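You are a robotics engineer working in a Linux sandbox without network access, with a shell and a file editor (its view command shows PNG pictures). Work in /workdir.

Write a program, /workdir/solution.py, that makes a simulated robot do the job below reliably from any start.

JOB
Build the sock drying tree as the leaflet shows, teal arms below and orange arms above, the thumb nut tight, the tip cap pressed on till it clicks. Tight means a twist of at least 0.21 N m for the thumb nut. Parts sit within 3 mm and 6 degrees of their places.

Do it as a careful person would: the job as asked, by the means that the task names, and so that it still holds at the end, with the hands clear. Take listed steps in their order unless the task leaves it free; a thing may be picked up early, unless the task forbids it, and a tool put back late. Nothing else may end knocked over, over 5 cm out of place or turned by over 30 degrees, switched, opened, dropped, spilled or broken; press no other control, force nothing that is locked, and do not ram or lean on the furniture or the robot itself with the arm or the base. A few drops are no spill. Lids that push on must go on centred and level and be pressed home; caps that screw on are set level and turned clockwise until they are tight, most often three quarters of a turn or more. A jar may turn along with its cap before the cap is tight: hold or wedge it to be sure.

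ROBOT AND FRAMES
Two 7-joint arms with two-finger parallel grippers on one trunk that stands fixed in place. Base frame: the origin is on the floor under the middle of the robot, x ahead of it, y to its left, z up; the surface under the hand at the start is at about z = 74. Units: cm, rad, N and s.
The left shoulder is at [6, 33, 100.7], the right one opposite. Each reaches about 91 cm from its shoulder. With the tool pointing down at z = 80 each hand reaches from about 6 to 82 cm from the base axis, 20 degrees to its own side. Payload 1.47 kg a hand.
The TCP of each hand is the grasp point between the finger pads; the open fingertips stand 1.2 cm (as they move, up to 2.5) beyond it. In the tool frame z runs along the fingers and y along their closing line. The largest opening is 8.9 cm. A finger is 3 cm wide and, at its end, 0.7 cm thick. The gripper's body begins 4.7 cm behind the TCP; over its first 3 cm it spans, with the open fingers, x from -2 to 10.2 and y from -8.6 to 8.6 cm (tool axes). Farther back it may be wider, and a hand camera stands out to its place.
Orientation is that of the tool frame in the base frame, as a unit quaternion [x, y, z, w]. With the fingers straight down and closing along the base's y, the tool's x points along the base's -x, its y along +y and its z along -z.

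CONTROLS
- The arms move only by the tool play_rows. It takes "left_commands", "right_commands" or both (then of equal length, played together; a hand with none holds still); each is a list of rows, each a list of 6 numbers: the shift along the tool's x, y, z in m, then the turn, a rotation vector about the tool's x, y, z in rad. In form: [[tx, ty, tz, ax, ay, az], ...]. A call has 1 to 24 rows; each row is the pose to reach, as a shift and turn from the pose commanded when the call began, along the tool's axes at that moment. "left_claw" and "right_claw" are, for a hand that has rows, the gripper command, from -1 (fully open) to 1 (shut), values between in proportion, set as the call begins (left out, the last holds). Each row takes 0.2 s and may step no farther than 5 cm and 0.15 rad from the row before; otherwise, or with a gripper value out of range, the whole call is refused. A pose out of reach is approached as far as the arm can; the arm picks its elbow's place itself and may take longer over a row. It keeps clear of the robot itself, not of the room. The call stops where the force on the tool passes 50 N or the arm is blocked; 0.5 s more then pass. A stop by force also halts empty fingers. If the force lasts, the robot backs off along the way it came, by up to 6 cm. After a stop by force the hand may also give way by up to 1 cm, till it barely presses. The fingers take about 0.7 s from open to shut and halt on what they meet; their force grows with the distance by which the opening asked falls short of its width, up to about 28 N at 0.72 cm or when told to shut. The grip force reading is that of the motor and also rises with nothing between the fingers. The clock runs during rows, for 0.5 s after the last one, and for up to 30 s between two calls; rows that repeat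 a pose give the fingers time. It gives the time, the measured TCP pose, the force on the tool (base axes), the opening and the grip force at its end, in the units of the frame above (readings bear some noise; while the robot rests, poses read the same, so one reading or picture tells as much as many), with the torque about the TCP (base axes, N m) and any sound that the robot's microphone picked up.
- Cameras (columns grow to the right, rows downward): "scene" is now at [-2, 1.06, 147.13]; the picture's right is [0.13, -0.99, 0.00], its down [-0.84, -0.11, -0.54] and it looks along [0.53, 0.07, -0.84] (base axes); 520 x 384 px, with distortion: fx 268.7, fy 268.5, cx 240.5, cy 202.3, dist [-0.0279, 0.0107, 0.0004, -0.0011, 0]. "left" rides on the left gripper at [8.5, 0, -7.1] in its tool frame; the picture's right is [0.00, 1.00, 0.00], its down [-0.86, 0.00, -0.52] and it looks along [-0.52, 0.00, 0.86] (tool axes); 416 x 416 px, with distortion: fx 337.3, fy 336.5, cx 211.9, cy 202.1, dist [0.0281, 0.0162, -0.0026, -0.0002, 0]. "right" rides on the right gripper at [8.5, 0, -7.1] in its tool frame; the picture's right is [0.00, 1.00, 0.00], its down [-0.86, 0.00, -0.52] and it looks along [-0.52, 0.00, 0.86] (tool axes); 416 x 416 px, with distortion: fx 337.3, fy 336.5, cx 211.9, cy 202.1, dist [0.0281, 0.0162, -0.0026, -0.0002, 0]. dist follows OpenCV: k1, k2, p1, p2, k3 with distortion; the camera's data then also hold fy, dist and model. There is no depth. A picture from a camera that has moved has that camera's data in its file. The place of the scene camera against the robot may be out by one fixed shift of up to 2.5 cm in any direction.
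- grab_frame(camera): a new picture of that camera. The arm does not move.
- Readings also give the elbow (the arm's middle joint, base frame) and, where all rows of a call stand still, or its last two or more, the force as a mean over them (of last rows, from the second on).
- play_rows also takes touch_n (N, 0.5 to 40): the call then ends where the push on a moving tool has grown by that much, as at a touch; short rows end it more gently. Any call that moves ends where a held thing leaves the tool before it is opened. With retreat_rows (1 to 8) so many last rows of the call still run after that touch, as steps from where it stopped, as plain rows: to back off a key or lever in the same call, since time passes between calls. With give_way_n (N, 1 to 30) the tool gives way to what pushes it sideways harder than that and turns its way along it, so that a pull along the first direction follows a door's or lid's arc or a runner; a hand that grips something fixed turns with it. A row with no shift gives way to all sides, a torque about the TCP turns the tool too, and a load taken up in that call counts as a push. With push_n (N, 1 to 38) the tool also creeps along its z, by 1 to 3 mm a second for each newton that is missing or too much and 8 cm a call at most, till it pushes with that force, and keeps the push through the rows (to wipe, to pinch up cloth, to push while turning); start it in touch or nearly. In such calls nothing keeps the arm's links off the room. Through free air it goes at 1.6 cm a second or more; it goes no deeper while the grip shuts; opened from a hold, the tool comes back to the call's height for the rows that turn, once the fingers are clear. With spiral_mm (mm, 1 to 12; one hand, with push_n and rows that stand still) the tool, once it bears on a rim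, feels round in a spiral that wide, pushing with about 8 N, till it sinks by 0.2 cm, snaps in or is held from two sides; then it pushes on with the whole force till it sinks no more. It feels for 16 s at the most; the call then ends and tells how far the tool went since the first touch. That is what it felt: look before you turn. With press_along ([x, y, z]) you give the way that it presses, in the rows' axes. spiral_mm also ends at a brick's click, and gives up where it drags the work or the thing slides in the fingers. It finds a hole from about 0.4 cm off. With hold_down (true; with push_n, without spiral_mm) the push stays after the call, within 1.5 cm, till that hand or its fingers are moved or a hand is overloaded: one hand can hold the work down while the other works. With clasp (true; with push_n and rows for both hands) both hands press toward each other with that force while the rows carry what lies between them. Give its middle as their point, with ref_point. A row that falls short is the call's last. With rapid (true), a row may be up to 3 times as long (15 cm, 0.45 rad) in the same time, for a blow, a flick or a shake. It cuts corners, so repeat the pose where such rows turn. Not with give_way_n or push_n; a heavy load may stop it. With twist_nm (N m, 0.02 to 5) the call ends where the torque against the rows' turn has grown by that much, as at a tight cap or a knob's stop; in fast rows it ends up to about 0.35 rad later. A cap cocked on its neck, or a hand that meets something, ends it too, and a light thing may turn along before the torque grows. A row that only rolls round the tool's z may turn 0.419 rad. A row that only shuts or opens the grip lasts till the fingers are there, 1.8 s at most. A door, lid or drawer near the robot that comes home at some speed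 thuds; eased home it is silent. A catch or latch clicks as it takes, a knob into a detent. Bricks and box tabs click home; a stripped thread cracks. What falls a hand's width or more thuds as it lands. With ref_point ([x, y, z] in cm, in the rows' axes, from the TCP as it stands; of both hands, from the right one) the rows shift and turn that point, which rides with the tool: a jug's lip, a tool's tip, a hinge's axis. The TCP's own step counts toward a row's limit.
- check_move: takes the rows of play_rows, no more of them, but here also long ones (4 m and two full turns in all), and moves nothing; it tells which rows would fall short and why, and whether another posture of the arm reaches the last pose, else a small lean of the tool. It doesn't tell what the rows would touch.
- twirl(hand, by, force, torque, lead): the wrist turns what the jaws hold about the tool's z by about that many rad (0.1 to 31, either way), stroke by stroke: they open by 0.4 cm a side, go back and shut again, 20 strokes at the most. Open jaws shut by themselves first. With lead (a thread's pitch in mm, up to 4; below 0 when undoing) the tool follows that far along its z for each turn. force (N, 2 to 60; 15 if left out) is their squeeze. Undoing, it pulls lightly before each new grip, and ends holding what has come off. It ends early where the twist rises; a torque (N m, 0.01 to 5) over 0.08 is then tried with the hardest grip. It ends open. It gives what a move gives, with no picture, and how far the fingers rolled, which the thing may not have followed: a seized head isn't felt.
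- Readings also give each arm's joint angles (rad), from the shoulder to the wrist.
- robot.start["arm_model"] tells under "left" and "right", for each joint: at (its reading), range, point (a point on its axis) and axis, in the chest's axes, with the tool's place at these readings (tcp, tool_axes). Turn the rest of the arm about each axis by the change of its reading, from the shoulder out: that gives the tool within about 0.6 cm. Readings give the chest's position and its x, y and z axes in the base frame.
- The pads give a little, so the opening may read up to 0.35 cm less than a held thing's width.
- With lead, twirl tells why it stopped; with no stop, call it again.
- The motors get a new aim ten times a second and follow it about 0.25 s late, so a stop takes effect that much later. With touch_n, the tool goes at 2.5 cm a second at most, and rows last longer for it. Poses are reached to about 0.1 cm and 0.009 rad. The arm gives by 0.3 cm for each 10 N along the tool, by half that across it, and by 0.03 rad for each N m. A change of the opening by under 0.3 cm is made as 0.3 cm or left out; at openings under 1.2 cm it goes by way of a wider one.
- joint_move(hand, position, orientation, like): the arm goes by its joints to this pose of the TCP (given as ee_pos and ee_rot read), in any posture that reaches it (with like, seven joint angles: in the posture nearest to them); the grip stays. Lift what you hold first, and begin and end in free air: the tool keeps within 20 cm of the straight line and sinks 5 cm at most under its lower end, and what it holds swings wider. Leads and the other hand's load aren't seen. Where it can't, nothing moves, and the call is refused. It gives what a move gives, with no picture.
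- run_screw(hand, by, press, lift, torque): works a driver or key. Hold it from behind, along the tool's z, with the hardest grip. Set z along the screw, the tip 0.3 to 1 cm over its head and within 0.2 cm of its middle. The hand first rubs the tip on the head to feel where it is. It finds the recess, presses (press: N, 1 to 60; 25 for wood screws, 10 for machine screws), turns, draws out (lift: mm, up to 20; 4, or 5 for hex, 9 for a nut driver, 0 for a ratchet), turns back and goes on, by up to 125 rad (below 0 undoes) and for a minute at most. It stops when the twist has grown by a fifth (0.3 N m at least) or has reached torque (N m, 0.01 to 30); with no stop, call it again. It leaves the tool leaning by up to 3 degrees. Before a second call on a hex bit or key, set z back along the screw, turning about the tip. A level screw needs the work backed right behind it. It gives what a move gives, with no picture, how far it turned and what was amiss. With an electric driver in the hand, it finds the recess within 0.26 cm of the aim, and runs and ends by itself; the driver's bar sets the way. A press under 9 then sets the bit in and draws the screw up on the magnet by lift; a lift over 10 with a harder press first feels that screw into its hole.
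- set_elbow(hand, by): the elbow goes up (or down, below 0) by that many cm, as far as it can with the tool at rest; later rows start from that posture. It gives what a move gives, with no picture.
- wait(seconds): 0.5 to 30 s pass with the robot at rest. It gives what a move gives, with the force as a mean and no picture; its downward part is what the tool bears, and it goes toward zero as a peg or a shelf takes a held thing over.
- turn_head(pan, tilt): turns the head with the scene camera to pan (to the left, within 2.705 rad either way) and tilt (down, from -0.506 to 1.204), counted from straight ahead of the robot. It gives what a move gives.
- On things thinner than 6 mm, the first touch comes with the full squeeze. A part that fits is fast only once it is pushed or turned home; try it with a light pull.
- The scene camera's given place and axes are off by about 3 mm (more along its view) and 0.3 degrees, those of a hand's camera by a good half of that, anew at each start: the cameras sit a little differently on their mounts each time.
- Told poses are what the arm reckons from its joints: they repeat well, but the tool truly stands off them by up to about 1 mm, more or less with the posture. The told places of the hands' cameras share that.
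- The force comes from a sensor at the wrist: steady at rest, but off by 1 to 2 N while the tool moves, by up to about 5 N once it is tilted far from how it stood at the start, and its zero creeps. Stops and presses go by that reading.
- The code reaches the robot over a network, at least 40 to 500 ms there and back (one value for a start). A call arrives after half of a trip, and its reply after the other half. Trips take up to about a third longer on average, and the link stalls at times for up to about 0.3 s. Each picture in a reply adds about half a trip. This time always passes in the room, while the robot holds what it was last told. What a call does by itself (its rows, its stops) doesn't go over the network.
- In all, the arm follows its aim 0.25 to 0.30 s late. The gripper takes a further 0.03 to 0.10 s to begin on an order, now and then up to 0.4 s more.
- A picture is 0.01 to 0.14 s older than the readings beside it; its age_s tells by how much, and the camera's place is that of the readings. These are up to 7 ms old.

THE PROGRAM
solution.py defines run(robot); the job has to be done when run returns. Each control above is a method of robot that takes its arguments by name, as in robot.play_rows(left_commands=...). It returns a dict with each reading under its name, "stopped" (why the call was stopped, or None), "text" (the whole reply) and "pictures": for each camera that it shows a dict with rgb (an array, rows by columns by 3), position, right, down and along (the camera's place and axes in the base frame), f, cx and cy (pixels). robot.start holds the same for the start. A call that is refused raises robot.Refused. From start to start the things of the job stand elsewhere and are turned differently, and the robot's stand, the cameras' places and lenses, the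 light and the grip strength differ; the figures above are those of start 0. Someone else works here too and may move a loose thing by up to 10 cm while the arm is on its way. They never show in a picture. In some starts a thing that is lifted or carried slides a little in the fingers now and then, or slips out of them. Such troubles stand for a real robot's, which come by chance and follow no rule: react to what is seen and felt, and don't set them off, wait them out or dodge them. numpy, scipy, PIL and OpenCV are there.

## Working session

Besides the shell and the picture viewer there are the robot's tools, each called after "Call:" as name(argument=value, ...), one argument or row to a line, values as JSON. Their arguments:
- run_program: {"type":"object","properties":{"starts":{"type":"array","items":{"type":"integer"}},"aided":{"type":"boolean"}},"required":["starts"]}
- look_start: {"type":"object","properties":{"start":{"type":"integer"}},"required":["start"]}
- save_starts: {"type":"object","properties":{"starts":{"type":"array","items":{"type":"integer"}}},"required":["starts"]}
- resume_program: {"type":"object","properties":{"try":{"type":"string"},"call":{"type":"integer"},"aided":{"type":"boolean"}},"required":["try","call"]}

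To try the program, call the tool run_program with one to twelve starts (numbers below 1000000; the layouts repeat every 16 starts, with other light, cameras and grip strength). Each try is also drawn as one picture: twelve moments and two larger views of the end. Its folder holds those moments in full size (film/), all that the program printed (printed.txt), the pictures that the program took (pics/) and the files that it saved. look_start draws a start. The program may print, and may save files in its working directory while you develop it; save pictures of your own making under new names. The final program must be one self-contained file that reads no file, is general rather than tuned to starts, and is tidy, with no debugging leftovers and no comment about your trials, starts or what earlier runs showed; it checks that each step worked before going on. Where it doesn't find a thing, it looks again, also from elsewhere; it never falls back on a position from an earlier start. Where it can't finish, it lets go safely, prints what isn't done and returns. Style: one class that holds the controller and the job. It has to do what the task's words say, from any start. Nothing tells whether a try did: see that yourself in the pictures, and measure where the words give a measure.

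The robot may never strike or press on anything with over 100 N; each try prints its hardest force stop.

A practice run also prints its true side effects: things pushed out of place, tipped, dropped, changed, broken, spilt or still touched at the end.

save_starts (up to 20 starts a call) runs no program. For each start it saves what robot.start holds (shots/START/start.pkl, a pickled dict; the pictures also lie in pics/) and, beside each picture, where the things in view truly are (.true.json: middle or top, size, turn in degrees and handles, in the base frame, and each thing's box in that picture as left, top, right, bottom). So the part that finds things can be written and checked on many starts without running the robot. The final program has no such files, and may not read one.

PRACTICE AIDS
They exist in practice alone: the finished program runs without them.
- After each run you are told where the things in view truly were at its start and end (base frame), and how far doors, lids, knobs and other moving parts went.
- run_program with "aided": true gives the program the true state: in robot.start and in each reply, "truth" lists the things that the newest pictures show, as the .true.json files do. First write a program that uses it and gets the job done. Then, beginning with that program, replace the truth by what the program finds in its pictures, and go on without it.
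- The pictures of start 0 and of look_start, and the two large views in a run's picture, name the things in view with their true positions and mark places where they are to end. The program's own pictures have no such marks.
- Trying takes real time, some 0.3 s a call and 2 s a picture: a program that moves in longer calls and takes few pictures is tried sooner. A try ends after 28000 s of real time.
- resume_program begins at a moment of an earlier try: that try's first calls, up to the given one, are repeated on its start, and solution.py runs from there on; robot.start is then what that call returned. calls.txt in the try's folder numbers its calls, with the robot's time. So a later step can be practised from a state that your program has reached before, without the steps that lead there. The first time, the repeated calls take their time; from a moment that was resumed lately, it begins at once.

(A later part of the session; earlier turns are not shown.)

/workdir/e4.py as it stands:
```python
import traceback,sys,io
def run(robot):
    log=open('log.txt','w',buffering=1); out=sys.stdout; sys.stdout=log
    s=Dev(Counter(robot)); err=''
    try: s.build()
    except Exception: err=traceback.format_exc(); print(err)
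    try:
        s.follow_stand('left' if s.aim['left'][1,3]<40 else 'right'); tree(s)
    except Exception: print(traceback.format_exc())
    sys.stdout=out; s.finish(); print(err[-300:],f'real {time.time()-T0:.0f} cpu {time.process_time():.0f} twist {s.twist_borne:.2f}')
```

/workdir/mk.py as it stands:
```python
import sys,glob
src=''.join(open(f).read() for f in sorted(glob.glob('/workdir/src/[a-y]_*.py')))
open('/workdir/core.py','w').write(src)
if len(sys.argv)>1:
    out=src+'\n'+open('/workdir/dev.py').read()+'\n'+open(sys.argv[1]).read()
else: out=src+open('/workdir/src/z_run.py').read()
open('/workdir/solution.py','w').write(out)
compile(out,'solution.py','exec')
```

```bash
cd /workdir && cat src/e_job.py
```

```text
    # ---------------------------------------------------------------- grasping

    def fitted(self):
        return [part for part in self.parts if part.fitted]

    def middle(self, part):
        return apply(part.pose, part.shape.solids[0].frame[:3, 3])

    def seats(self, part):
        """The poses in which the part may end in the tree."""
        level = self.stand @ pose(Z * LEVELS[len(self.fitted())])
        if part.shape.kind == "arm":
            sockets = [level @ socket @ pose(-Z * 0.8) for socket in SHAPES[part.shape.colour + " hub"].sockets]
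            return [t for t in sockets if all(np.linalg.norm(t[:3, 3] - other.pose[:3, 3]) > 1 for other in self.fitted())]
        step = 90 if part.shape.kind == "hub" else 15
        return [level @ pose(Z * part.shape.height / 2, turn(Z, a)) for a in range(0, 360, step)]

    def rests(self, part, near):
        """Poses in which the part can stand or lie free on the board, away from the tree; they hover a little."""
        obstacles, found = stack(self.ground[2:] + self.things(part)), []
        for roll in {"arm": (0, 90, -90, 180), "spacer": (0, 90), "cap": (0, 90)}.get(part.shape.kind, (0,)):
            lay, options = spin(X, roll) @ inverse(part.shape.solids[0].frame), []
            balls = moved(part.shape.balls, lay)
            lay = pose(Z * (0.25 - (balls[:, 2] - balls[:, 3]).min())) @ lay
            for x, y, a in itertools.product(range(-12, 11, 2), range(-35, 36, 2), range(0, 360, 45)):
                t = self.board @ pose([x, y, 0], turn(Z, a)) @ lay
                balls = moved(part.shape.balls, t)
                on_board = (np.abs(balls[:, :2] - self.ground[1].frame[:2, 3]) < self.ground[1].half[:2] - 1).all()
                if on_board and np.linalg.norm(balls[:, :2] - self.stand[:2, 3], axis=1).min() > 16:
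                    options.append((0.03 * np.linalg.norm(t[:3, 3] - near) - min(3.5, clearance(balls, obstacles)), t))
            found += [t for _, t in sorted(options, key=lambda option: option[0])[:20]]
        return found

    def on_pole(self, seat):
        return np.linalg.norm(seat[:2, 3] - self.stand[:2, 3]) < 1

    def entry(self, part, seat):
        """The part's pose just over its way in."""
        if self.on_pole(seat):
            return pose([*seat[:2, 3], self.stand[2, 3] + POLE_TOP + part.shape.height / 2 + 0.8], seat[:3, :3])
        return pose(Z * 2.0) @ seat

    def lowest(self, tool, balls, world, travel):
        """How far the tool can go straight down, up to travel, before the hand comes too close to something."""
        for depth in np.arange(0.3, travel + 0.3, 0.3):
            if clearance(moved(balls, pose(-Z * min(depth, travel)) @ tool), world) < 0.3:
                return depth - 0.3
        return travel

    def way_in(self, hand, part, grasp, seats, world):
        """The cost of the seat that is easiest to fill with this grasp and that seat, or None."""
        balls, options = hand_balls(grasp.width + 1.0), []
        for seat in seats:
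            entry = self.entry(part, seat)
            tool, needed = entry @ grasp.tool, min(entry[2, 3] - seat[2, 3], POLE_TOP - SHOULDER + 1.8)
            if clearance(moved(balls, tool), world) < 0.6 or self.lowest(tool, balls, world, needed) < needed:
                continue
            posture = self.easy_posture(hand, tool)
            if posture is not None and self.solve(hand, pose(Z * 2) @ tool, posture) is not None:
                if clearance(self.arm_balls(hand, posture), world) > 1:
                    options.append((strain(posture), seat))
        return min(options, key=lambda option: option[0], default=None)

    def plan(self, part, seats, rough=False):
        """The best hand, grasp and seat for the part as it lies, or None. Rough grasps only serve to move it aside."""
        hands = sorted(SIDE, key=lambda hand: -SIDE[hand] * part.pose[1, 3])
        flips = [np.eye(4)] if part.shape.kind in ("arm", "cap") else [np.eye(4), spin(X, 180)]
        world, obstacles = stack(self.ground + self.room + self.things(part)), stack(self.things(part))
        body = stack(placed(part.shape.solids[:1], part.pose))
        options = []
        for flip, grasp in itertools.product(flips, grasps(part.shape)):
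            tool = part.pose @ flip @ grasp.tool
            if tool[2, 2] < -0.2 and (rough or not grasp.rough):
                cost = grasp.cost + 3 * (1 + tool[2, 2]) + sum(np.abs(tool - miss).max() < 0.6 for miss in part.misses)
                options += [(cost + 1.5 * k, hand, flip, grasp, tool) for k, hand in enumerate(hands)]
        best = None
        for cost, hand, flip, grasp, tool in sorted(options, key=lambda option: option[0]):
            if best is not None and cost > best.cost:
                break
            if clearance(moved(hand_balls(grasp.width), tool), world) < 0.1 or clearance(moved(hand_balls(grasp.width + 0.6), tool), body) < 0.1:
                continue
            for spare in (1.8, 1.0):
                balls = hand_balls(grasp.width + spare)
                if min(clearance(moved(balls, tool @ pose(-Z * back)), world) for back in (0, 1, 2, 3.5, 5)) > 0.1:
                    break
            else:
                continue
            room = clearance(moved(balls, tool), obstacles)
            cost += 2 * max(0, 1 - room) + 1.8 - spare
            posture = self.easy_posture(hand, tool)
            if best is not None and cost > best.cost or posture is None or self.easy_posture(hand, tool @ pose(-Z * 5)) is None:
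                continue
            if clearance(self.arm_balls(hand, posture), world) < 1:
                continue
            way = self.way_in(hand, part, grasp, seats, world)
            if way is not None and (best is None or cost + way[0] + strain(posture) < best.cost + 0.3):
                best = Record(cost=cost + way[0] + strain(posture) - 0.3, hand=hand, flip=flip, grasp=grasp,
                              gap=grasp.width + spare, seat=way[1])
        return best

    def inspect(self, part, again=True):
        """Looks at the part from close by and from two sides; gives the views if it is still about there."""
        middle = self.middle(part)
        hand = "left" if middle[1] > 0 else "right"
        self.park(OTHER[hand])
        self.set_gap(hand, WIDEST)
        heading = SIDE[hand] * 110
        if part.shape.kind == "arm":
            across = math.degrees(math.atan2(part.pose[1, 0], part.pose[0, 0])) + 90
            heading = min(across, across + 180, key=lambda a: abs((a - SIDE[hand] * 60 + 180) % 360 - 180))
        views = [self.view_of(hand, middle, 22, heading + swing, slant) for swing, slant in ((0, 35), (SIDE[hand] * 110, 22))]
        views = [view for view in views if view is not None]
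        if not views or not self.locate(part, views, middle[:2], 12, max(TABLE_TOP, middle[2] - 5.5)):
            self.note("missed", name=part.name, views=len(views))
            part.pose = None
            return None
        if again and np.linalg.norm(self.middle(part) - middle) > 3:
            self.note("moved", name=part.name, by=self.middle(part) - middle)
            return self.inspect(part, False)
        self.review(views)
        if any(other.pose is None and other.seen for other in self.loose()):
            self.look_again()
        return views if part.pose is not None else None

    def back_off(self, hand):
        """Draws the open hand straight back until it is well clear."""
        world, balls = self.world(hand), self.load_balls(hand)
        ways = [self.aim[hand] @ pose(-Z * back) for back in range(4, 16, 2)]
        self.line(hand, next((t for t in ways if clearance(moved(balls, t), world) > 1.5), ways[0]), 2.0)

    def close_on(self, hand, tool, plan):
        """Goes in to the tool pose and shuts the fingers; tells whether they hold something of the right width."""
        if self.line(hand, tool, 0.5, touch_n=5):
            self.set_gap(hand, 0)
            if abs(self.gap(hand) - plan.grasp.width) < 0.3:
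                return True
            self.note("wrong width", gap=self.gap(hand))
            self.set_gap(hand, plan.gap)
        self.note("close failed", error=step_between(tool, self.tool(hand)))
        self.line(hand, tool @ pose(-Z * 5))
        return False

    def grab(self, part, plan, views):
        """Takes a last look at the part and shuts the hand on it; tells whether it is in the fingers."""
        hand, grasp, other = plan.hand, plan.grasp, OTHER[plan.hand]
        self.set_gap(hand, plan.gap)
        if not self.travel(hand, part.pose @ grasp.tool @ pose(-Z * 5)):
            return False
        screens, view = self.screens(part) + placed(hand_solids(self.gap(other)), self.aim[other]), self.look(hand)
        check = fit([view], part.shape, part.pose, [0.1, 0.1, 0.1, 1, 1, 1], (7, 5, 3, 2), screens)
        filled, seen, _ = coverage([view], [evidence(view, part.shape.colour, screens)], part.shape, check.pose)
        if check.count > 20 and check.match < 0.4 or seen > 1 and filled < 0.5:
            self.note("not there", match=check.match, count=check.count, filled=filled, seen=seen)
            return False
        views = [view, *(earlier for earlier in views if earlier.hand == hand)]
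        part.pose = fit(views, part.shape, check.pose, [0.2, 0.2, 0.2, 2, 2, 2], (4, 3, 2, 1.5), screens).pose
        return self.close_on(hand, part.pose @ grasp.tool, plan)

    def take(self, part, plan):
        self.held[plan.hand], part.grip, part.grasp, part.pose = part, inverse(plan.grasp.tool), plan.grasp, None

    def pick(self, part, plan, views):
        """Takes the part and lifts it; tells whether the hand now holds it."""
        hand = plan.hand
        part.pose = part.pose @ plan.flip
        part.misses.append(part.pose @ plan.grasp.tool)
        self.note("pick", name=part.name, hand=hand, at=self.middle(part), grasp=plan.grasp.tool[:3, 3], tilt=round(math.degrees(math.acos(-plan.grasp.tool[2, 2]))), cost=plan.cost)
        self.park(OTHER[hand])
        if not self.grab(part, plan, views):
            return False
        world, balls = self.world(hand, part), moved(hand_balls(plan.grasp.width), self.aim[hand])
        lift = max(itertools.takewhile(lambda z: clearance(moved(balls, pose(Z * z)), world) > 0.3, np.arange(1, 5, 0.5)), default=0.5)
        if self.on_pole(part.pose):
            lift = self.entry(part, part.pose)[2, 3] - part.pose[2, 3]
        self.take(part, plan)
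        self.shift(hand, Z * lift, 1.0)
        return self.holds(hand)

    def holds(self, hand):
        """Tells whether the hand still holds its part; one that has slipped out is expected below the hand."""
        part = self.held[hand]
        if part is not None and self.gap(hand) < 0.4:
            self.note("dropped", name=part.name, at=self.tool(hand)[:3, 3])
            self.held[hand], part.pose = None, self.tool(hand) @ part.grip
            part.pose[2, 3] = BOARD_TOP + 2
            self.back_off(hand)
        return self.held[hand] is not None

    def let_go(self, hand, seat):
        part = self.held[hand]
        self.set_gap(hand, self.gap(hand) + 1.2)
        self.held[hand], part.pose = None, seat
        self.back_off(hand)

    def check_grip(self, hand):
        """Measures how the part sits in the fingers, between which it may have slid or turned; gives the view."""
        part, view = self.held[hand], self.look(hand)
        view.load, pinch = [], inverse(part.grasp.tool) @ part.grasp.pinch
        spread, about = [0.1, 0.05, 0.15, 0.3, 2, 2 if part.shape.kind == "hub" else 0.2], view.tool @ pinch
        result = fit([view], part.shape, view.tool @ part.grip, spread, (8, 6, 4, 3, 2, 1.5), about=about)
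        if result.match < 0.65:
            slides = itertools.product((0, -0.35, 0.35, -0.7, 0.7), (0, -0.3, 0.3, 0.6, 0.9, 1.2), (0, -4, 4, -9, 9, -15, 15))
            guesses = [view.tool @ pose([x, 0, z]) @ pinch @ spin(Y, a) @ inverse(pinch) @ part.grip for x, z, a in slides]
            other = best_fit([view], part.shape, guesses, spread, about=about)
            result = other if other.match > result.match + 0.15 else result
        part.grip, view.load = inverse(view.tool) @ result.pose, placed(part.shape.solids, result.pose)
        self.note("grip", match=result.match, count=result.count, change=step_between(inverse(part.grasp.tool), part.grip))
        return view

    def held_way(self, hand, seats):
        """The one of these seats that is easiest to fill with the part as it is held, or None."""
        part = self.held[hand]
        way = self.way_in(hand, part, Record(tool=inverse(part.grip), width=self.gap(hand)), seats, self.world(hand))
        return None if way is None else way[1]

    def put_down(self, hand):
        """Sets the held part down gently on a free spot or, failing that, on whatever is below it."""
        part = self.held[hand]
        rest = self.held_way(hand, self.rests(part, self.aim[hand][:3, 3]))
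        if rest is not None and self.travel(hand, pose(Z * 4) @ rest @ inverse(part.grip)) and self.holds(hand):
            self.check_grip(hand)
            self.line(hand, pose(Z * 4) @ rest @ inverse(part.grip))
        if self.holds(hand):
            depth = self.lowest(self.aim[hand], self.load_balls(hand), self.world(hand), 45)
            if self.shift(hand, -Z * (depth - 0.3), 1.0, touch_n=5):
                self.shift(hand, -Z * 1.1, 0.15, touch_n=3)
        if self.holds(hand):
            self.let_go(hand, self.tool(hand) @ part.grip)
            self.note("put down", name=part.name, at=self.middle(part))

    def effort(self, hand, tool, world):
        """The cost of holding the tool at this pose in free air, pointing away from the hand's own side."""
        if SIDE[hand] * tool[1, 2] > -0.25 or tool[2, 2] > 0.1 or clearance(moved(hand_balls(5), tool), world) < 3:
            return math.inf
        posture = self.easy_posture(hand, tool)
        if posture is None or self.solve(hand, tool @ pose(-Z * 6), posture) is None or clearance(self.arm_balls(hand, posture), world) < 3:
            return math.inf
        return strain(posture) + tool[2, 2]

    def meeting(self, giver, part):
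        """The plan by which the other hand takes over the held arm and fits it, with the arm's pose for that; or None."""
        taker, world = OTHER[giver], stack(self.ground + self.room + self.things())
        holder = stack(placed(hand_solids(self.gap(giver) + 1.2), inverse(part.grip)))
        clear = (grasp for grasp in sorted(grasps(part.shape), key=lambda grasp: grasp.cost) if not grasp.rough and
                 min(clearance(moved(hand_balls(2.8), grasp.tool @ pose(-Z * back)), holder) for back in (0, 2.5, 5)) > 0.6)
        ways = ((grasp, self.way_in(taker, part, grasp, self.seats(part), world)) for grasp in clear)
        for grasp, (_, seat) in itertools.islice((pair for pair in ways if pair[1] is not None), 4):
            options = []
            for x, y, z, heading, roll in itertools.product((-4, 4), (-24, -17, 0, 17, 24), (14, 22, 31), range(0, 360, 30), range(0, 360, 45)):
                t = self.board @ pose([x, y, z], turn(Z, heading) @ turn(X, roll)) @ inverse(part.shape.solids[0].frame)
                cost = 0.06 * z + self.effort(giver, t @ inverse(part.grip), world)
                if cost < math.inf and clearance(moved(part.shape.balls, t), world) > 3:
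                    options.append((cost + self.effort(taker, t @ grasp.tool, world), t))
            cost, t = min(options, key=lambda option: option[0], default=(math.inf, None))
            if cost < math.inf:
                return Record(hand=taker, grasp=grasp, gap=2.8, seat=seat, place=t)
        return None

    def hand_over(self, giver):
        """Passes the held arm to the other hand, which takes it by its bar; gives that hand's plan, or None."""
        part = self.held[giver]
        plan = self.meeting(giver, part)
        self.note("meeting", at=plan and plan.place[:3, 3], grasp=plan and plan.grasp.tool[:3, 3])
        if plan is None or not self.travel(giver, plan.place @ inverse(part.grip)) or not self.holds(giver):
            return None
        part.pose = self.check_grip(giver).tool @ part.grip
        if not self.grab(part, plan, []):
            part.pose = None
            self.park(plan.hand)
            return None
        self.take(part, plan)
        self.set_gap(giver, self.gap(giver) + 1.2)
        self.held[giver] = None
        self.back_off(giver)
        self.park(giver)
        return plan if self.holds(plan.hand) else None

    def set_aside(self, part, views):
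        """Moves the part to a free spot on the board; tells whether there was a way to take it."""
        plan = self.plan(part, self.rests(part, self.middle(part)), rough=True)
        if plan is not None and self.pick(part, plan, views):
            self.put_down(plan.hand)
        return plan is not None

    def fetch(self, part, views):
        """Gets the part into a hand in a way that lets it be fitted, and gives the plan for that.

        If there is no such way yet, it moves the part or its neighbour to where there may be one, and gives None.
        """
        plan = self.plan(part, self.seats(part))
        if plan is not None:
            return plan if self.pick(part, plan, views) else None
        self.note("no plan", name=part.name, at=self.middle(part), axis=part.pose[:3, 2])
        first = self.plan(part, self.rests(part, self.middle(part)), rough=True)
        if first is None:
            part.misses += [np.eye(4)] * 2
            self.make_room(part)
        elif self.pick(part, first, views):
            plan = self.hand_over(first.hand) if part.shape.kind == "arm" else None
            if self.holds(first.hand):
                self.put_down(first.hand)
        return plan
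```

```bash
cd /workdir && cat src/f_build.py src/z_run.py
```

```text
    # ----------------------------------------------------------------- fitting

    def line_up(self, hand, part, seat):
        """Holds the part over its way in, by what the hand's camera shows; tells whether it does. The seat is in the stand's frame."""
        if not self.travel(hand, pose(Z * 2) @ self.entry(part, self.stand @ seat) @ inverse(part.grip)) or not self.holds(hand):
            return False
        if not self.track_stand([self.check_grip(hand)]):
            self.follow_stand(hand)
            return False
        return self.trim(hand, self.entry(part, self.stand @ seat) @ inverse(part.grip))

    def sink(self, hand, caught, depth, pace):
        """Lowers the hand by depth, feeling for the hole if it stops before the part has caught; tells whether it got down."""
        start, level = self.aim[hand], self.tool(hand)[2, 3]

        def sunk():
            return level - self.tool(hand)[2, 3]

        self.line(hand, pose(-Z * min(depth, caught + 0.2)) @ start, pace, touch_n=3)
        got = sunk()
        for _ in range(2):
            if sunk() < caught and self.holds(hand):
                self.play(hand, [self.aim[hand]] * 2, push_n=2.5, spiral_mm=4, press_along=(-self.aim[hand][2, :3]).tolist())
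                self.note("spiral", got=self.tool(hand)[:3, 3] - start[:3, 3], why=self.reply["stopped"])
        if sunk() < caught or not self.holds(hand):
            return False
        self.line(hand, pose(-Z * depth) @ start, 0.25, touch_n=6)
        self.note("sink", caught=caught, depth=depth, first=got, got=self.tool(hand)[:3, 3] - start[:3, 3], force=self.force(hand))
        return sunk() > depth - 0.5 and self.holds(hand)

    def slide_in(self, hand, part, seat):
        """Lowers a part over the pole, or an arm's peg into its socket, as far as the hand can go."""
        travel = self.entry(part, seat)[2, 3] - seat[2, 3]
        if part.shape.kind == "arm":
            return self.sink(hand, 1.0, travel, 0.15)
        if part.shape.kind == "nut":
            return self.sink(hand, 1.6, travel - THREAD_LENGTH, 0.15)
        if part.shape.kind == "cap":
            return self.sink(hand, 1.2, travel - 0.15, 0.15)
        depth = self.lowest(self.aim[hand], hand_balls(self.gap(hand) + 0.5), self.world(hand), travel)
        return self.sink(hand, min(depth - 0.25, POLE_TOP - SHOULDER + 1.3), depth, 0.25)

    def confirm(self, hand, part, place):
        """Looks for the part at its place in the stand's frame, or higher up on the pole; tells whether it sits where it should."""
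        self.set_gap(hand, WIDEST)
        views = [self.look(hand)]
        for heading in (90, 20, None):
            views[-1].load = placed(part.shape.solids, part.pose)
            self.track_stand(views[-1:])
            views[-1].load, seat = [], self.stand @ place
            if part.shape.kind == "arm":
                guesses = [seat @ spin(Z, a) @ spin(Y, b) for a in (0, -3, 3, -6, 6) for b in (3, 0, 7)]
                spread = [0.08, 0.08, 0.1, 1, 3, 3]
            else:
                guesses = [pose(Z * up) @ seat for up in np.arange(0, self.entry(part, seat)[2, 3] - seat[2, 3], 0.3)]
                spread = [0.06, 0.06, 0.3, 2, 2, 3]
            result = best_fit(views, part.shape, guesses, spread, self.screens(part))
            filled, _, _ = coverage(views, [evidence(view, part.shape.colour, []) for view in views], part.shape, result.pose)
            distance, angle = apart(seat, result.pose)
            seen = result.match > 0.6 and result.count > 20 and filled > 0.5
            self.note("confirm", step=step_between(seat, result.pose), match=result.match, count=result.count, filled=filled)
            if seen and distance < 0.45 and angle < 12:
                part.pose = result.pose
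                return True
            view = heading and self.view_of(hand, self.middle(part), 22, SIDE[hand] * heading, 45)
            views += [view] if view else []
        part.pose = result.pose if seen else None
        return False

    def install(self, hand, part, seat):
        """Brings the held part to its seat and lets go; tells whether it sits there."""
        part.seat = inverse(self.stand) @ seat
        for _ in range(4):
            ready, seat = self.line_up(hand, part, part.seat), self.stand @ part.seat
            if ready and self.slide_in(hand, part, seat):
                self.let_go(hand, seat)
                if part.shape.kind == "nut":
                    self.screw_down(hand, seat)
                if part.shape.kind == "cap":
                    self.press_home(hand, seat)
                return self.confirm(hand, part, part.seat)
            if not self.holds(hand):
                return False
            if ready:
                self.shift(hand, Z * (self.entry(part, seat)[2, 3] - (self.aim[hand] @ part.grip)[2, 3]), 0.5)
            elif (other := self.held_way(hand, self.seats(part))) is not None:
                part.seat = inverse(self.stand) @ other
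        if self.holds(hand):
            self.put_down(hand)
        return False

    def straighten(self, arms):
        """Checks that these arms point straight out, and nips those that don't between the fingers."""
        for _ in range(3):
            hand = min(SIDE, key=lambda hand: np.linalg.norm(self.aim[hand][:3, 3] - self.stand[:3, 3]))
            views = [self.view_of(hand, arms[0].pose[:3, 3], 34, SIDE[hand] * heading, 18) for heading in (20, 110)]
            views, askew = [view for view in views if view is not None], []
            if not views:
                return
            self.track_stand(views)
            for arm in arms:
                result = fit(views, arm.shape, arm.pose, [0.1, 0.1, 0.1, 1, 3, 3], (10, 6, 4, 3, 2, 1.5), self.screens(arm))
                arm.pose = result.pose
                middle = apply(inverse(self.stand @ arm.seat), self.middle(arm))
                self.note("arm", match=result.match, side=middle[1], step=step_between(self.stand @ arm.seat, arm.pose))
                askew += [arm] if abs(middle[1]) > 0.17 and result.match > 0.5 else []
            if not askew:
                return
            for arm in askew:
                self.nip(arm)

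    def nip(self, arm):
        seat = self.stand @ arm.seat
        arm.pose = seat @ spin(Y, step_between(seat, arm.pose)[4] * 180 / math.pi)
        plan = self.plan(arm, [seat])
        if plan is not None:
            self.park(OTHER[plan.hand])
            self.set_gap(plan.hand, plan.gap)
            tool = arm.pose @ plan.grasp.tool
            if self.travel(plan.hand, tool @ pose(-Z * 5)) and self.close_on(plan.hand, tool, plan):
                self.set_gap(plan.hand, plan.gap)
                self.back_off(plan.hand)
            self.set_gap(plan.hand, WIDEST)

    def hover(self, hand, point):
        """Takes the hand, pointing straight down, to 3 cm over the point; gives its pose at the point."""
        options = [pose(point, turn(Z, heading) @ DOWN) for heading in range(0, 360, 30)]
        postures = [self.easy_posture(hand, pose(Z * 3) @ t) for t in options]
        for _, k in sorted((strain(q), k) for k, q in enumerate(postures) if q is not None):
            if self.travel(hand, pose(Z * 3) @ options[k]):
                return options[k]
        raise RuntimeError("the top of the pole is out of reach")

    def wrist_room(self, hand):
        """How far the wrist may roll anticlockwise and clockwise."""
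        joints = self.joints(hand)
        tool, _, axes = self.forward(hand, joints)
        angle = joints[6] * np.sign(axes[6] @ tool[:3, 2])
        return -2.6 - angle, 2.6 - angle

    def twist(self, hand):
        return self.reply[hand + "_wrist_torque"][2]

    def screw_down(self, hand, seat):
        """Runs the nut, which sits on the start of its thread, down and tightens it."""
        width = SHAPES["thumb nut"].width
        self.set_gap(hand, width + 1.2)
        self.trim(hand, self.hover(hand, seat[:3, 3] + Z * (THREAD_LENGTH + fingertip(width) - 0.35)))
        for _ in range(14):
            self.roll(hand, self.wrist_room(hand)[0])
            self.set_gap(hand, 0)
            left = max(0, self.aim[hand][2, 3] - (seat[2, 3] + fingertip(width) - 0.35))
            self.roll(hand, self.wrist_room(hand)[1], min(THREAD_PITCH, left), twist_nm=0.1)
            snug = self.reply["stopped"] and left < 0.3
            self.note("stroke", left=left, twist=self.twist(hand), force=self.force(hand), why=self.reply["stopped"])
            self.set_gap(hand, width + 1.2)
            if snug:
                break
        for attempt in range(5):
            self.roll(hand, self.wrist_room(hand)[0] + 1.5 + 0.3 * attempt)
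            self.reply = self.robot.twirl(hand=hand, by=0.9, force=20, torque=0.3, lead=THREAD_PITCH * 10)
            self.note("twirl", why=self.reply["stopped"])
            self.aim[hand] = self.tool(hand)
            self.twist_borne = max(self.twist_borne, self.try_twist(hand))
            self.set_gap(hand, width + 1.2)
            if self.twist_borne > TIGHT + 0.035:
                break
        self.back_off(hand)

    def try_twist(self, hand):
        """Grips and turns little by little; gives the most twist that the nut bore."""
        zero, twists = self.twist(hand), [0.0]
        self.set_gap(hand, 0)
        while len(twists) < 10 and max(twists) < TIGHT + 0.06:
            self.roll(hand, 0.06)
            twists.append(self.twist(hand) - zero)
        self.note("twists", twists=twists, zero=zero)
        return max(twists)

    def press_home(self, hand, seat):
        """Presses the cap, which sits on the stud, with the shut fingertips until it clicks."""
        self.set_gap(hand, 0)
        self.trim(hand, self.hover(hand, seat[:3, 3] + Z * (SHAPES["tip cap"].height / 2 + fingertip(0) + 0.9)))
        self.shift(hand, -Z * 1.5, 0.15, touch_n=3)
        for force in (12, 20, 28, 38, 38):
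            if self.clicks == 0:
                self.play(hand, [self.aim[hand]] * 8, push_n=force, give_way_n=2)
                self.note("push", force=self.force(hand), at=self.tool(hand)[:3, 3], clicks=self.clicks)
        self.play(hand, [self.aim[hand]] * 8, push_n=1, give_way_n=2)
        self.shift(hand, Z * 4, 1.0)

    # --------------------------------------------------------------------- job

    def choose(self, name):
        """The loose part of this name to take next: one that lies on its side first, as it needs the most room in the tree."""
        def known():
            return [part for part in self.loose() if part.name == name and part.pose is not None]

        if not known():
            self.look_again()
        return min(known(), default=None, key=lambda part: (len(part.misses) // 2, abs(part.pose[2, 2]) > 0.7,
                                                           np.linalg.norm(self.middle(part) - self.stand[:3, 3])))

    def make_room(self, part):
        """Moves aside a loose part that lies next to this one."""
        middle = self.middle(part)
        others = [other for other in self.loose() if other is not part and other.pose is not None]
        for other in sorted(others, key=lambda other: np.linalg.norm(self.middle(other) - middle))[:2]:
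            views = other.pose is not None and np.linalg.norm(self.middle(other) - middle) < 12 and self.inspect(other)
            if views and self.set_aside(other, views):
                return

    def clear_shadow(self):
        """Moves the parts that would lie under the lower arms out to where a hand can get at them."""
        arms = stack([solid for a in (0, 90) for solid in placed([block([-14.5, -0.5, -5], [14.5, 0.5, 10])], self.stand @ spin(Z, a))])
        for part in self.loose():
            if part.name != "teal arm" and part.pose is not None and clearance(np.array([[*self.middle(part), 2.0]]), arms) < 4:
                views = self.inspect(part)
                if views:
                    self.set_aside(part, views)

    def add(self, name):
        """Puts a part of this name in its place in the tree."""
        for _ in range(12):
            part = self.choose(name)
            views = part and self.inspect(part)
            plan = views and self.fetch(part, views)
            if plan and self.install(plan.hand, part, plan.seat):
                part.fitted = True
                return part
        raise RuntimeError(f"the {name} could not be fitted")

    def build(self):
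        self.survey()
        for name, group in itertools.groupby(STEPS):
            if name == "teal arm":
                self.clear_shadow()
            if name == "tip cap":
                self.clicks = 0
            added = [self.add(name) for _ in group]
            if len(added) > 1:
                self.straighten(added)
            if name == "thumb nut":
                for level in ("orange arm", "teal arm"):
                    self.straighten([part for part in self.fitted() if part.name == level])

    def finish(self):
        """Lets go of anything still held, takes the hands away and tells what isn't done."""
        for hand in SIDE:
            if self.holds(hand):
                self.put_down(hand)
        for hand in SIDE:
            self.park(hand)
        undone = STEPS[len(self.fitted()):]
        if self.twist_borne < TIGHT:
            undone.append("tightening the thumb nut")
        if "tip cap" not in undone and not self.clicks:
            undone.append("clicking the tip cap home")
        print("Not done: " + ", ".join(undone) if undone else "The tree is built.")

    def note(self, tag, **values):
        pass


def run(robot):
    tree = SockTree(robot)
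    try:
        tree.build()
    except Exception as trouble:
        print(f"Stopped: {trouble}")
    tree.finish()
```

```bash
cd /workdir && python3 mk.py e4.py
```

```text
(no output)
```

Call:
run_program(
  starts=[23,24,28,22],
  aided=true,
)

```text
start 23: the program ran to its end; ended at 1401 s after 639 calls; force stops 0; side effects: none; picture: runs/027_start23/film.png
truly, at the start (base frame, cm): long spacer middle [60.6, 29.0, 77.7], turned -81.0 degrees; teal hub middle [50.5, 49.5, 75.5], turned 93.0 degrees; teal clip arm middle [62.1, 44.0, 75.1], turned 48.0 degrees; teal clip arm middle [36.8, 33.3, 77.5], turned 90.0 degrees; teal clip arm middle [41.3, 33.3, 77.5], turned 90.0 degrees; teal clip arm middle [45.8, 33.3, 77.5], turned 90.0 degrees; lock disc middle [54.3, 32.7, 76.3], turned -90.0 degrees; short spacer middle [58.2, 5.3, 77.7], turned -159.0 degrees; orange hub middle [61.1, -32.6, 74.8], turned -77.0 degrees; orange clip arm middle [36.7, -17.3, 77.5], turned 70.0 degrees; orange clip arm middle [44.4, -28.8, 76.9], turned 74.0 degrees; orange clip arm middle [60.9, -13.5, 75.7], turned -101.0 degrees; orange clip arm middle [57.4, -25.9, 76.9], turned 180.0 degrees; lock disc middle [54.3, -16.3, 76.3], turned -90.0 degrees; thumb nut middle [28.0, 34.0, 75.5], turned 132.0 degrees; yellow tip cap middle [30.3, 8.9, 76.2], turned -51.0 degrees
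truly, at the end (base frame, cm): long spacer middle [44.8, 8.3, 81.9], turned 20.0 degrees; teal hub middle [44.9, 8.3, 86.5], turned 180.0 degrees; teal clip arm middle [36.8, 8.3, 86.4], turned 180.0 degrees; teal clip arm middle [44.9, 16.3, 86.4], turned 90.0 degrees; teal clip arm middle [44.8, 0.2, 86.4], turned -90.0 degrees; teal clip arm middle [52.9, 8.3, 86.4], turned 0.0 degrees; lock disc middle [44.8, 8.2, 88.5], turned 12.0 degrees; short spacer middle [44.8, 8.2, 91.3], turned 156.0 degrees; orange hub middle [44.8, 8.3, 94.6], turned 89.0 degrees; orange clip arm middle [49.6, 12.8, 94.5], turned 44.0 degrees; orange clip arm middle [40.3, 13.0, 94.5], turned 134.0 degrees; orange clip arm middle [40.1, 3.7, 94.5], turned -136.0 degrees; orange clip arm middle [49.4, 3.5, 94.5], turned -46.0 degrees; lock disc middle [44.9, 8.3, 96.6], turned 95.0 degrees; thumb nut middle [44.8, 8.2, 97.6], turned 73.0 degrees; yellow tip cap middle [44.8, 8.2, 99.7], turned 159.0 degrees
The tree is built.
 real 2650 cpu 213 twist 0.43

start 24: the program ran to its end; ended at 1550 s after 510 calls; force stops 0; side effects: none; picture: runs/027_start24/film.png
truly, at the start (base frame, cm): long spacer middle [56.0, 19.1, 77.7], turned 140.0 degrees; teal hub middle [49.3, 36.7, 76.0], turned -90.0 degrees; teal clip arm middle [55.8, 30.2, 75.7], turned -102.0 degrees; teal clip arm middle [31.8, 28.3, 77.5], turned 90.0 degrees; teal clip arm middle [37.5, 47.1, 74.5], turned -169.0 degrees; teal clip arm middle [53.6, 45.0, 75.7], turned -162.0 degrees; lock disc middle [49.3, 27.7, 76.3], turned -90.0 degrees; short spacer middle [57.1, -6.4, 75.4], turned 97.0 degrees; orange hub middle [56.2, -33.4, 75.5], turned 119.0 degrees; orange clip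 arm middle [27.1, -21.5, 77.5], turned 89.0 degrees; orange clip arm middle [31.8, -20.4, 77.5], turned -90.0 degrees; orange clip arm middle [38.7, -33.3, 76.9], turned 157.0 degrees; orange clip arm middle [35.2, -21.8, 77.5], turned 77.0 degrees; lock disc middle [49.3, -21.3, 76.3], turned -90.0 degrees; thumb nut middle [30.3, 18.6, 75.9], turned -17.0 degrees; yellow tip cap middle [24.2, -11.8, 76.2], turned -123.0 degrees
truly, at the end (base frame, cm): long spacer middle [39.6, 2.6, 81.9], turned -154.0 degrees; teal hub middle [39.7, 2.6, 86.5], turned 0.0 degrees; teal clip arm middle [47.7, 2.6, 86.1], turned 0.0 degrees; teal clip arm middle [39.6, 10.6, 86.2], turned 90.0 degrees; teal clip arm middle [39.7, -5.5, 86.1], turned -90.0 degrees; teal clip arm middle [31.7, 2.5, 86.1], turned -180.0 degrees; lock disc middle [49.3, 27.6, 76.3], turned -90.0 degrees; short spacer middle [39.7, 2.5, 91.4], turned -7.0 degrees; orange hub middle [56.2, -33.4, 75.4], turned 120.0 degrees; orange clip arm middle [27.1, -21.5, 77.5], turned 89.0 degrees; orange clip arm middle [31.8, -20.4, 77.5], turned -90.0 degrees; orange clip arm middle [38.7, -33.4, 76.9], turned 157.0 degrees; orange clip arm middle [35.2, -21.8, 77.5], turned 77.0 degrees; lock disc middle [39.7, 2.6, 88.6], turned -46.0 degrees; thumb nut middle [30.3, 18.5, 75.9], turned -17.0 degrees; yellow tip cap middle [24.2, -11.9, 76.2], turned -123.0 degrees
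Not done: orange hub, orange arm, orange arm, orange arm, orange arm, lock disc, thumb nut, tip cap, tightening the thumb nut
~^^^^^^
  File "solution.py", line 1711, in add
    p=SockTree.add(s,name); show(s,p); print(f'== {len(s.fitted())} t={s.reply["t"]} calls={s.robot.k}')
  File "solution.py", line 1640, in add
    raise RuntimeError(f"the {name} could not be fitted")
RuntimeError: the orange hub could not be fitted
 real 4064 cpu 2085 twist 0.00

start 28: the program ran to its end; ended at 2037 s after 900 calls; force stops 0; side effects: none; picture: runs/027_start28/film.png
truly, at the start (base frame, cm): long spacer middle [60.7, 22.3, 77.7], turned -52.0 degrees; teal hub middle [60.6, 47.3, 75.5], turned 26.0 degrees; teal clip arm middle [31.3, 38.3, 77.5], turned -87.0 degrees; teal clip arm middle [36.8, 33.3, 77.5], turned 90.0 degrees; teal clip arm middle [41.3, 33.3, 77.5], turned 90.0 degrees; teal clip arm middle [46.0, 43.4, 76.9], turned -164.0 degrees; lock disc middle [54.3, 32.7, 76.3], turned -90.0 degrees; short spacer middle [57.5, -5.9, 77.7], turned 103.0 degrees; orange hub middle [44.9, -28.2, 76.0], turned -130.0 degrees; orange clip arm middle [36.6, -28.4, 76.9], turned 107.0 degrees; orange clip arm middle [31.7, -22.7, 77.3], turned -90.0 degrees; orange clip arm middle [48.0, -18.4, 75.7], turned -90.0 degrees; orange clip arm middle [62.0, -25.5, 75.7], turned -41.0 degrees; lock disc middle [54.3, -16.3, 76.3], turned -90.0 degrees; thumb nut middle [47.5, -7.0, 75.9], turned -60.0 degrees; yellow tip cap middle [39.6, -5.3, 76.2], turned 161.0 degrees
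truly, at the end (base frame, cm): long spacer middle [44.8, 8.3, 81.9], turned 41.0 degrees; teal hub middle [44.8, 8.3, 86.5], turned 0.0 degrees; teal clip arm middle [44.8, 16.3, 86.1], turned 90.0 degrees; teal clip arm middle [44.8, 0.2, 86.1], turned -90.0 degrees; teal clip arm middle [36.8, 8.3, 86.1], turned -180.0 degrees; lock disc middle [44.9, 8.2, 88.5], turned 15.0 degrees; short spacer middle [44.9, 8.2, 91.3], turned -108.0 degrees; orange hub middle [44.8, 8.2, 94.6], turned 0.0 degrees; orange clip arm middle [36.6, -28.4, 76.9], turned 107.0 degrees; orange clip arm middle [49.4, 3.6, 94.4], turned -45.0 degrees; orange clip arm middle [40.2, 12.8, 94.4], turned 135.0 degrees; orange clip arm middle [40.2, 3.6, 94.4], turned -135.0 degrees; lock disc middle [54.3, -16.3, 76.3], turned -90.0 degrees; thumb nut middle [32.9, -6.6, 75.9], turned 75.0 degrees; yellow tip cap middle [54.8, -26.6, 76.2], turned -109.0 degrees
Not done: orange arm, lock disc, thumb nut, tip cap, tightening the thumb nut
~^^^^^^
  File "solution.py", line 1711, in add
    p=SockTree.add(s,name); show(s,p); print(f'== {len(s.fitted())} t={s.reply["t"]} calls={s.robot.k}')
  File "solution.py", line 1640, in add
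    raise RuntimeError(f"the {name} could not be fitted")
RuntimeError: the orange arm could not be fitted
 real 2868 cpu 382 twist 0.00

start 22: the program ran to its end; ended at 2330 s after 798 calls; force stops 0; side effects: none; picture: runs/027_start22/film.png
truly, at the start (base frame, cm): long spacer middle [53.4, 20.9, 78.9], turned 151.0 degrees; teal hub middle [49.6, 40.0, 76.0], turned -93.0 degrees; teal clip arm middle [26.7, 34.0, 77.6], turned -80.0 degrees; teal clip arm middle [37.6, 37.8, 76.9], turned -179.0 degrees; teal clip arm middle [36.3, 28.3, 77.5], turned 90.0 degrees; teal clip arm middle [40.8, 28.3, 77.5], turned 90.0 degrees; lock disc middle [49.3, 27.7, 76.3], turned -90.0 degrees; short spacer middle [58.2, 0.3, 75.4], turned 96.0 degrees; orange hub middle [54.9, -35.6, 75.7], turned -124.0 degrees; orange clip arm middle [27.3, -20.3, 77.5], turned -90.0 degrees; orange clip arm middle [31.8, -20.3, 77.5], turned -90.0 degrees; orange clip arm middle [27.6, -31.1, 76.9], turned -150.0 degrees; orange clip arm middle [44.6, -18.5, 76.9], turned -89.0 degrees; lock disc middle [49.3, -21.3, 76.3], turned -90.0 degrees; thumb nut middle [26.8, 8.4, 75.9], turned 153.0 degrees; yellow tip cap middle [21.5, 22.2, 75.0], turned -107.0 degrees
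truly, at the end (base frame, cm): long spacer middle [40.0, 3.1, 81.9], turned -101.0 degrees; teal hub middle [40.0, 3.1, 86.5], turned -88.0 degrees; teal clip arm middle [31.9, 3.0, 86.4], turned -180.0 degrees; teal clip arm middle [40.0, -5.0, 86.4], turned -91.0 degrees; teal clip arm middle [40.0, 11.1, 86.4], turned 89.0 degrees; teal clip arm middle [48.0, 3.2, 86.5], turned 1.0 degrees; lock disc middle [39.9, 3.0, 88.5], turned 0.0 degrees; short spacer middle [39.9, 3.0, 91.3], turned -52.0 degrees; orange hub middle [39.9, 3.1, 94.6], turned -90.0 degrees; orange clip arm middle [35.4, 7.8, 94.5], turned 134.0 degrees; orange clip arm middle [44.6, -1.6, 94.5], turned -45.0 degrees; orange clip arm middle [44.6, 7.7, 94.5], turned 45.0 degrees; orange clip arm middle [35.3, -1.6, 94.5], turned -134.0 degrees; lock disc middle [40.0, 3.1, 96.6], turned 97.0 degrees; thumb nut middle [40.0, 3.1, 97.6], turned 31.0 degrees; yellow tip cap middle [40.0, 3.1, 99.7], turned 47.0 degrees
The tree is built.
 real 4140 cpu 576 twist 0.38
```

```bash
cd /workdir && grep -n "==" runs/027_start24/log.txt | head -20 && awk '/== 8 /{f=1} f' runs/027_start24/log.txt | cut -c1-200 | head -70
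```

```text
9:== 1 t=164.8 calls=71
17:== 2 t=209.5 calls=91
34:== 3 t=344.5 calls=138
42:== 4 t=398.9 calls=161
51:== 5 t=444.0 calls=183
97:== 6 t=798.5 calls=310
110:== 7 t=851.2 calls=335
119:== 8 t=908.0 calls=356
129:    p=SockTree.add(s,name); show(s,p); print(f'== {len(s.fitted())} t={s.reply["t"]} calls={s.robot.k}')
== 8 t=908.0 calls=356
 1611/188 missed name=orange hub views=0
Traceback (most recent call last):
  File "solution.py", line 1746, in run
    try: s.build()
         ~~~~~~~^^
  File "solution.py", line 1649, in build
    added = [self.add(name) for _ in group]
             ~~~~~~~~^^^^^^
  File "solution.py", line 1711, in add
    p=SockTree.add(s,name); show(s,p); print(f'== {len(s.fitted())} t={s.reply["t"]} calls={s.robot.k}')
  File "solution.py", line 1640, in add
    raise RuntimeError(f"the {name} could not be fitted")
RuntimeError: the orange hub could not be fitted

 4063/2084 follow match=None step=[0 0 0 0 0 0]
   long spacer [-0.12 -0.14 81.9 ] -154.0 0
   teal hub [-0.02 -0.14 86.5 ] 0.0 0
   teal clip arm [ 7.98 -0.14 86.1 ] 0.0 3
   teal clip arm [-0.12  7.86 86.2 ] 90.0 3
   teal clip arm [-0.02 -8.24 86.1 ] -90.0 3
   teal clip arm [-8.02 -0.24 86.1 ] -180.0 3
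   short spacer [-0.02 -0.24 91.4 ] -7.0 180
   lock disc [-0.02 -0.14 88.6 ] -46.0 0
```

```bash
cd /workdir && grep -n "==" runs/027_start28/log.txt | head -20 && awk '/== 12 /{f=1} f' runs/027_start28/log.txt | cut -c1-200 | head -80
```

```text
8:== 1 t=151.9 calls=74
16:== 2 t=188.9 calls=93
30:== 3 t=312.8 calls=155
38:== 4 t=364.8 calls=178
46:== 5 t=450.9 calls=203
54:== 6 t=491.4 calls=225
67:== 7 t=541.6 calls=250
76:== 8 t=595.9 calls=273
85:== 9 t=640.1 calls=294
117:== 10 t=880.9 calls=387
127:== 11 t=1007.9 calls=444
146:== 12 t=1136.8 calls=504
167:    p=SockTree.add(s,name); show(s,p); print(f'== {len(s.fitted())} t={s.reply["t"]} calls={s.robot.k}')
== 12 t=1136.8 calls=504
 1903/211 missed name=orange arm views=2
 1991/227 missed name=orange arm views=2
 2075/241 missed name=orange arm views=2
 2163/254 missed name=orange arm views=2
 2243/266 missed name=orange arm views=2
 2333/283 missed name=orange arm views=2
 2427/300 missed name=orange arm views=2
 2516/316 missed name=orange arm views=2
 2601/331 missed name=orange arm views=2
 2686/345 missed name=orange arm views=2
 2766/360 missed name=orange arm views=2
 2845/375 missed name=orange arm views=2
Traceback (most recent call last):
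  File "solution.py", line 1746, in run
    try: s.build()
         ~~~~~~~^^
  File "solution.py", line 1649, in build
    added = [self.add(name) for _ in group]
             ~~~~~~~~^^^^^^
  File "solution.py", line 1711, in add
    p=SockTree.add(s,name); show(s,p); print(f'== {len(s.fitted())} t={s.reply["t"]} calls={s.robot.k}')
  File "solution.py", line 1640, in add
    raise RuntimeError(f"the {name} could not be fitted")
RuntimeError: the orange arm could not be fitted

 2862/382 follow match=0.81 step=[0.06 0.11 0.01 0.07 -0.06 -0.46]
   long spacer [-0.05 -0.06 81.9 ] 41.0 0
   teal hub [-0.05 -0.06 86.5 ] 0.0 0
   teal clip arm [-0.05  7.94 86.1 ] 90.0 3
   teal clip arm [-0.05 -8.16 86.1 ] -90.0 3
   teal clip arm [ 7.95 -0.06 86.1 ] 0.0 3
   teal clip arm [-8.05 -0.06 86.1 ] -180.0 3
   lock disc [ 0.05 -0.16 88.5 ] 15.0 0
   short spacer [ 0.05 -0.16 91.3 ] -108.0 0
   orange hub [-0.05 -0.16 94.6 ] 0.0 0
   orange clip arm [ 4.55 -4.76 94.4 ] -45.0 3
   orange clip arm [-4.65  4.44 94.4 ] 135.0 3
   orange clip arm [-4.65 -4.76 94.4 ] -135.0 3
```

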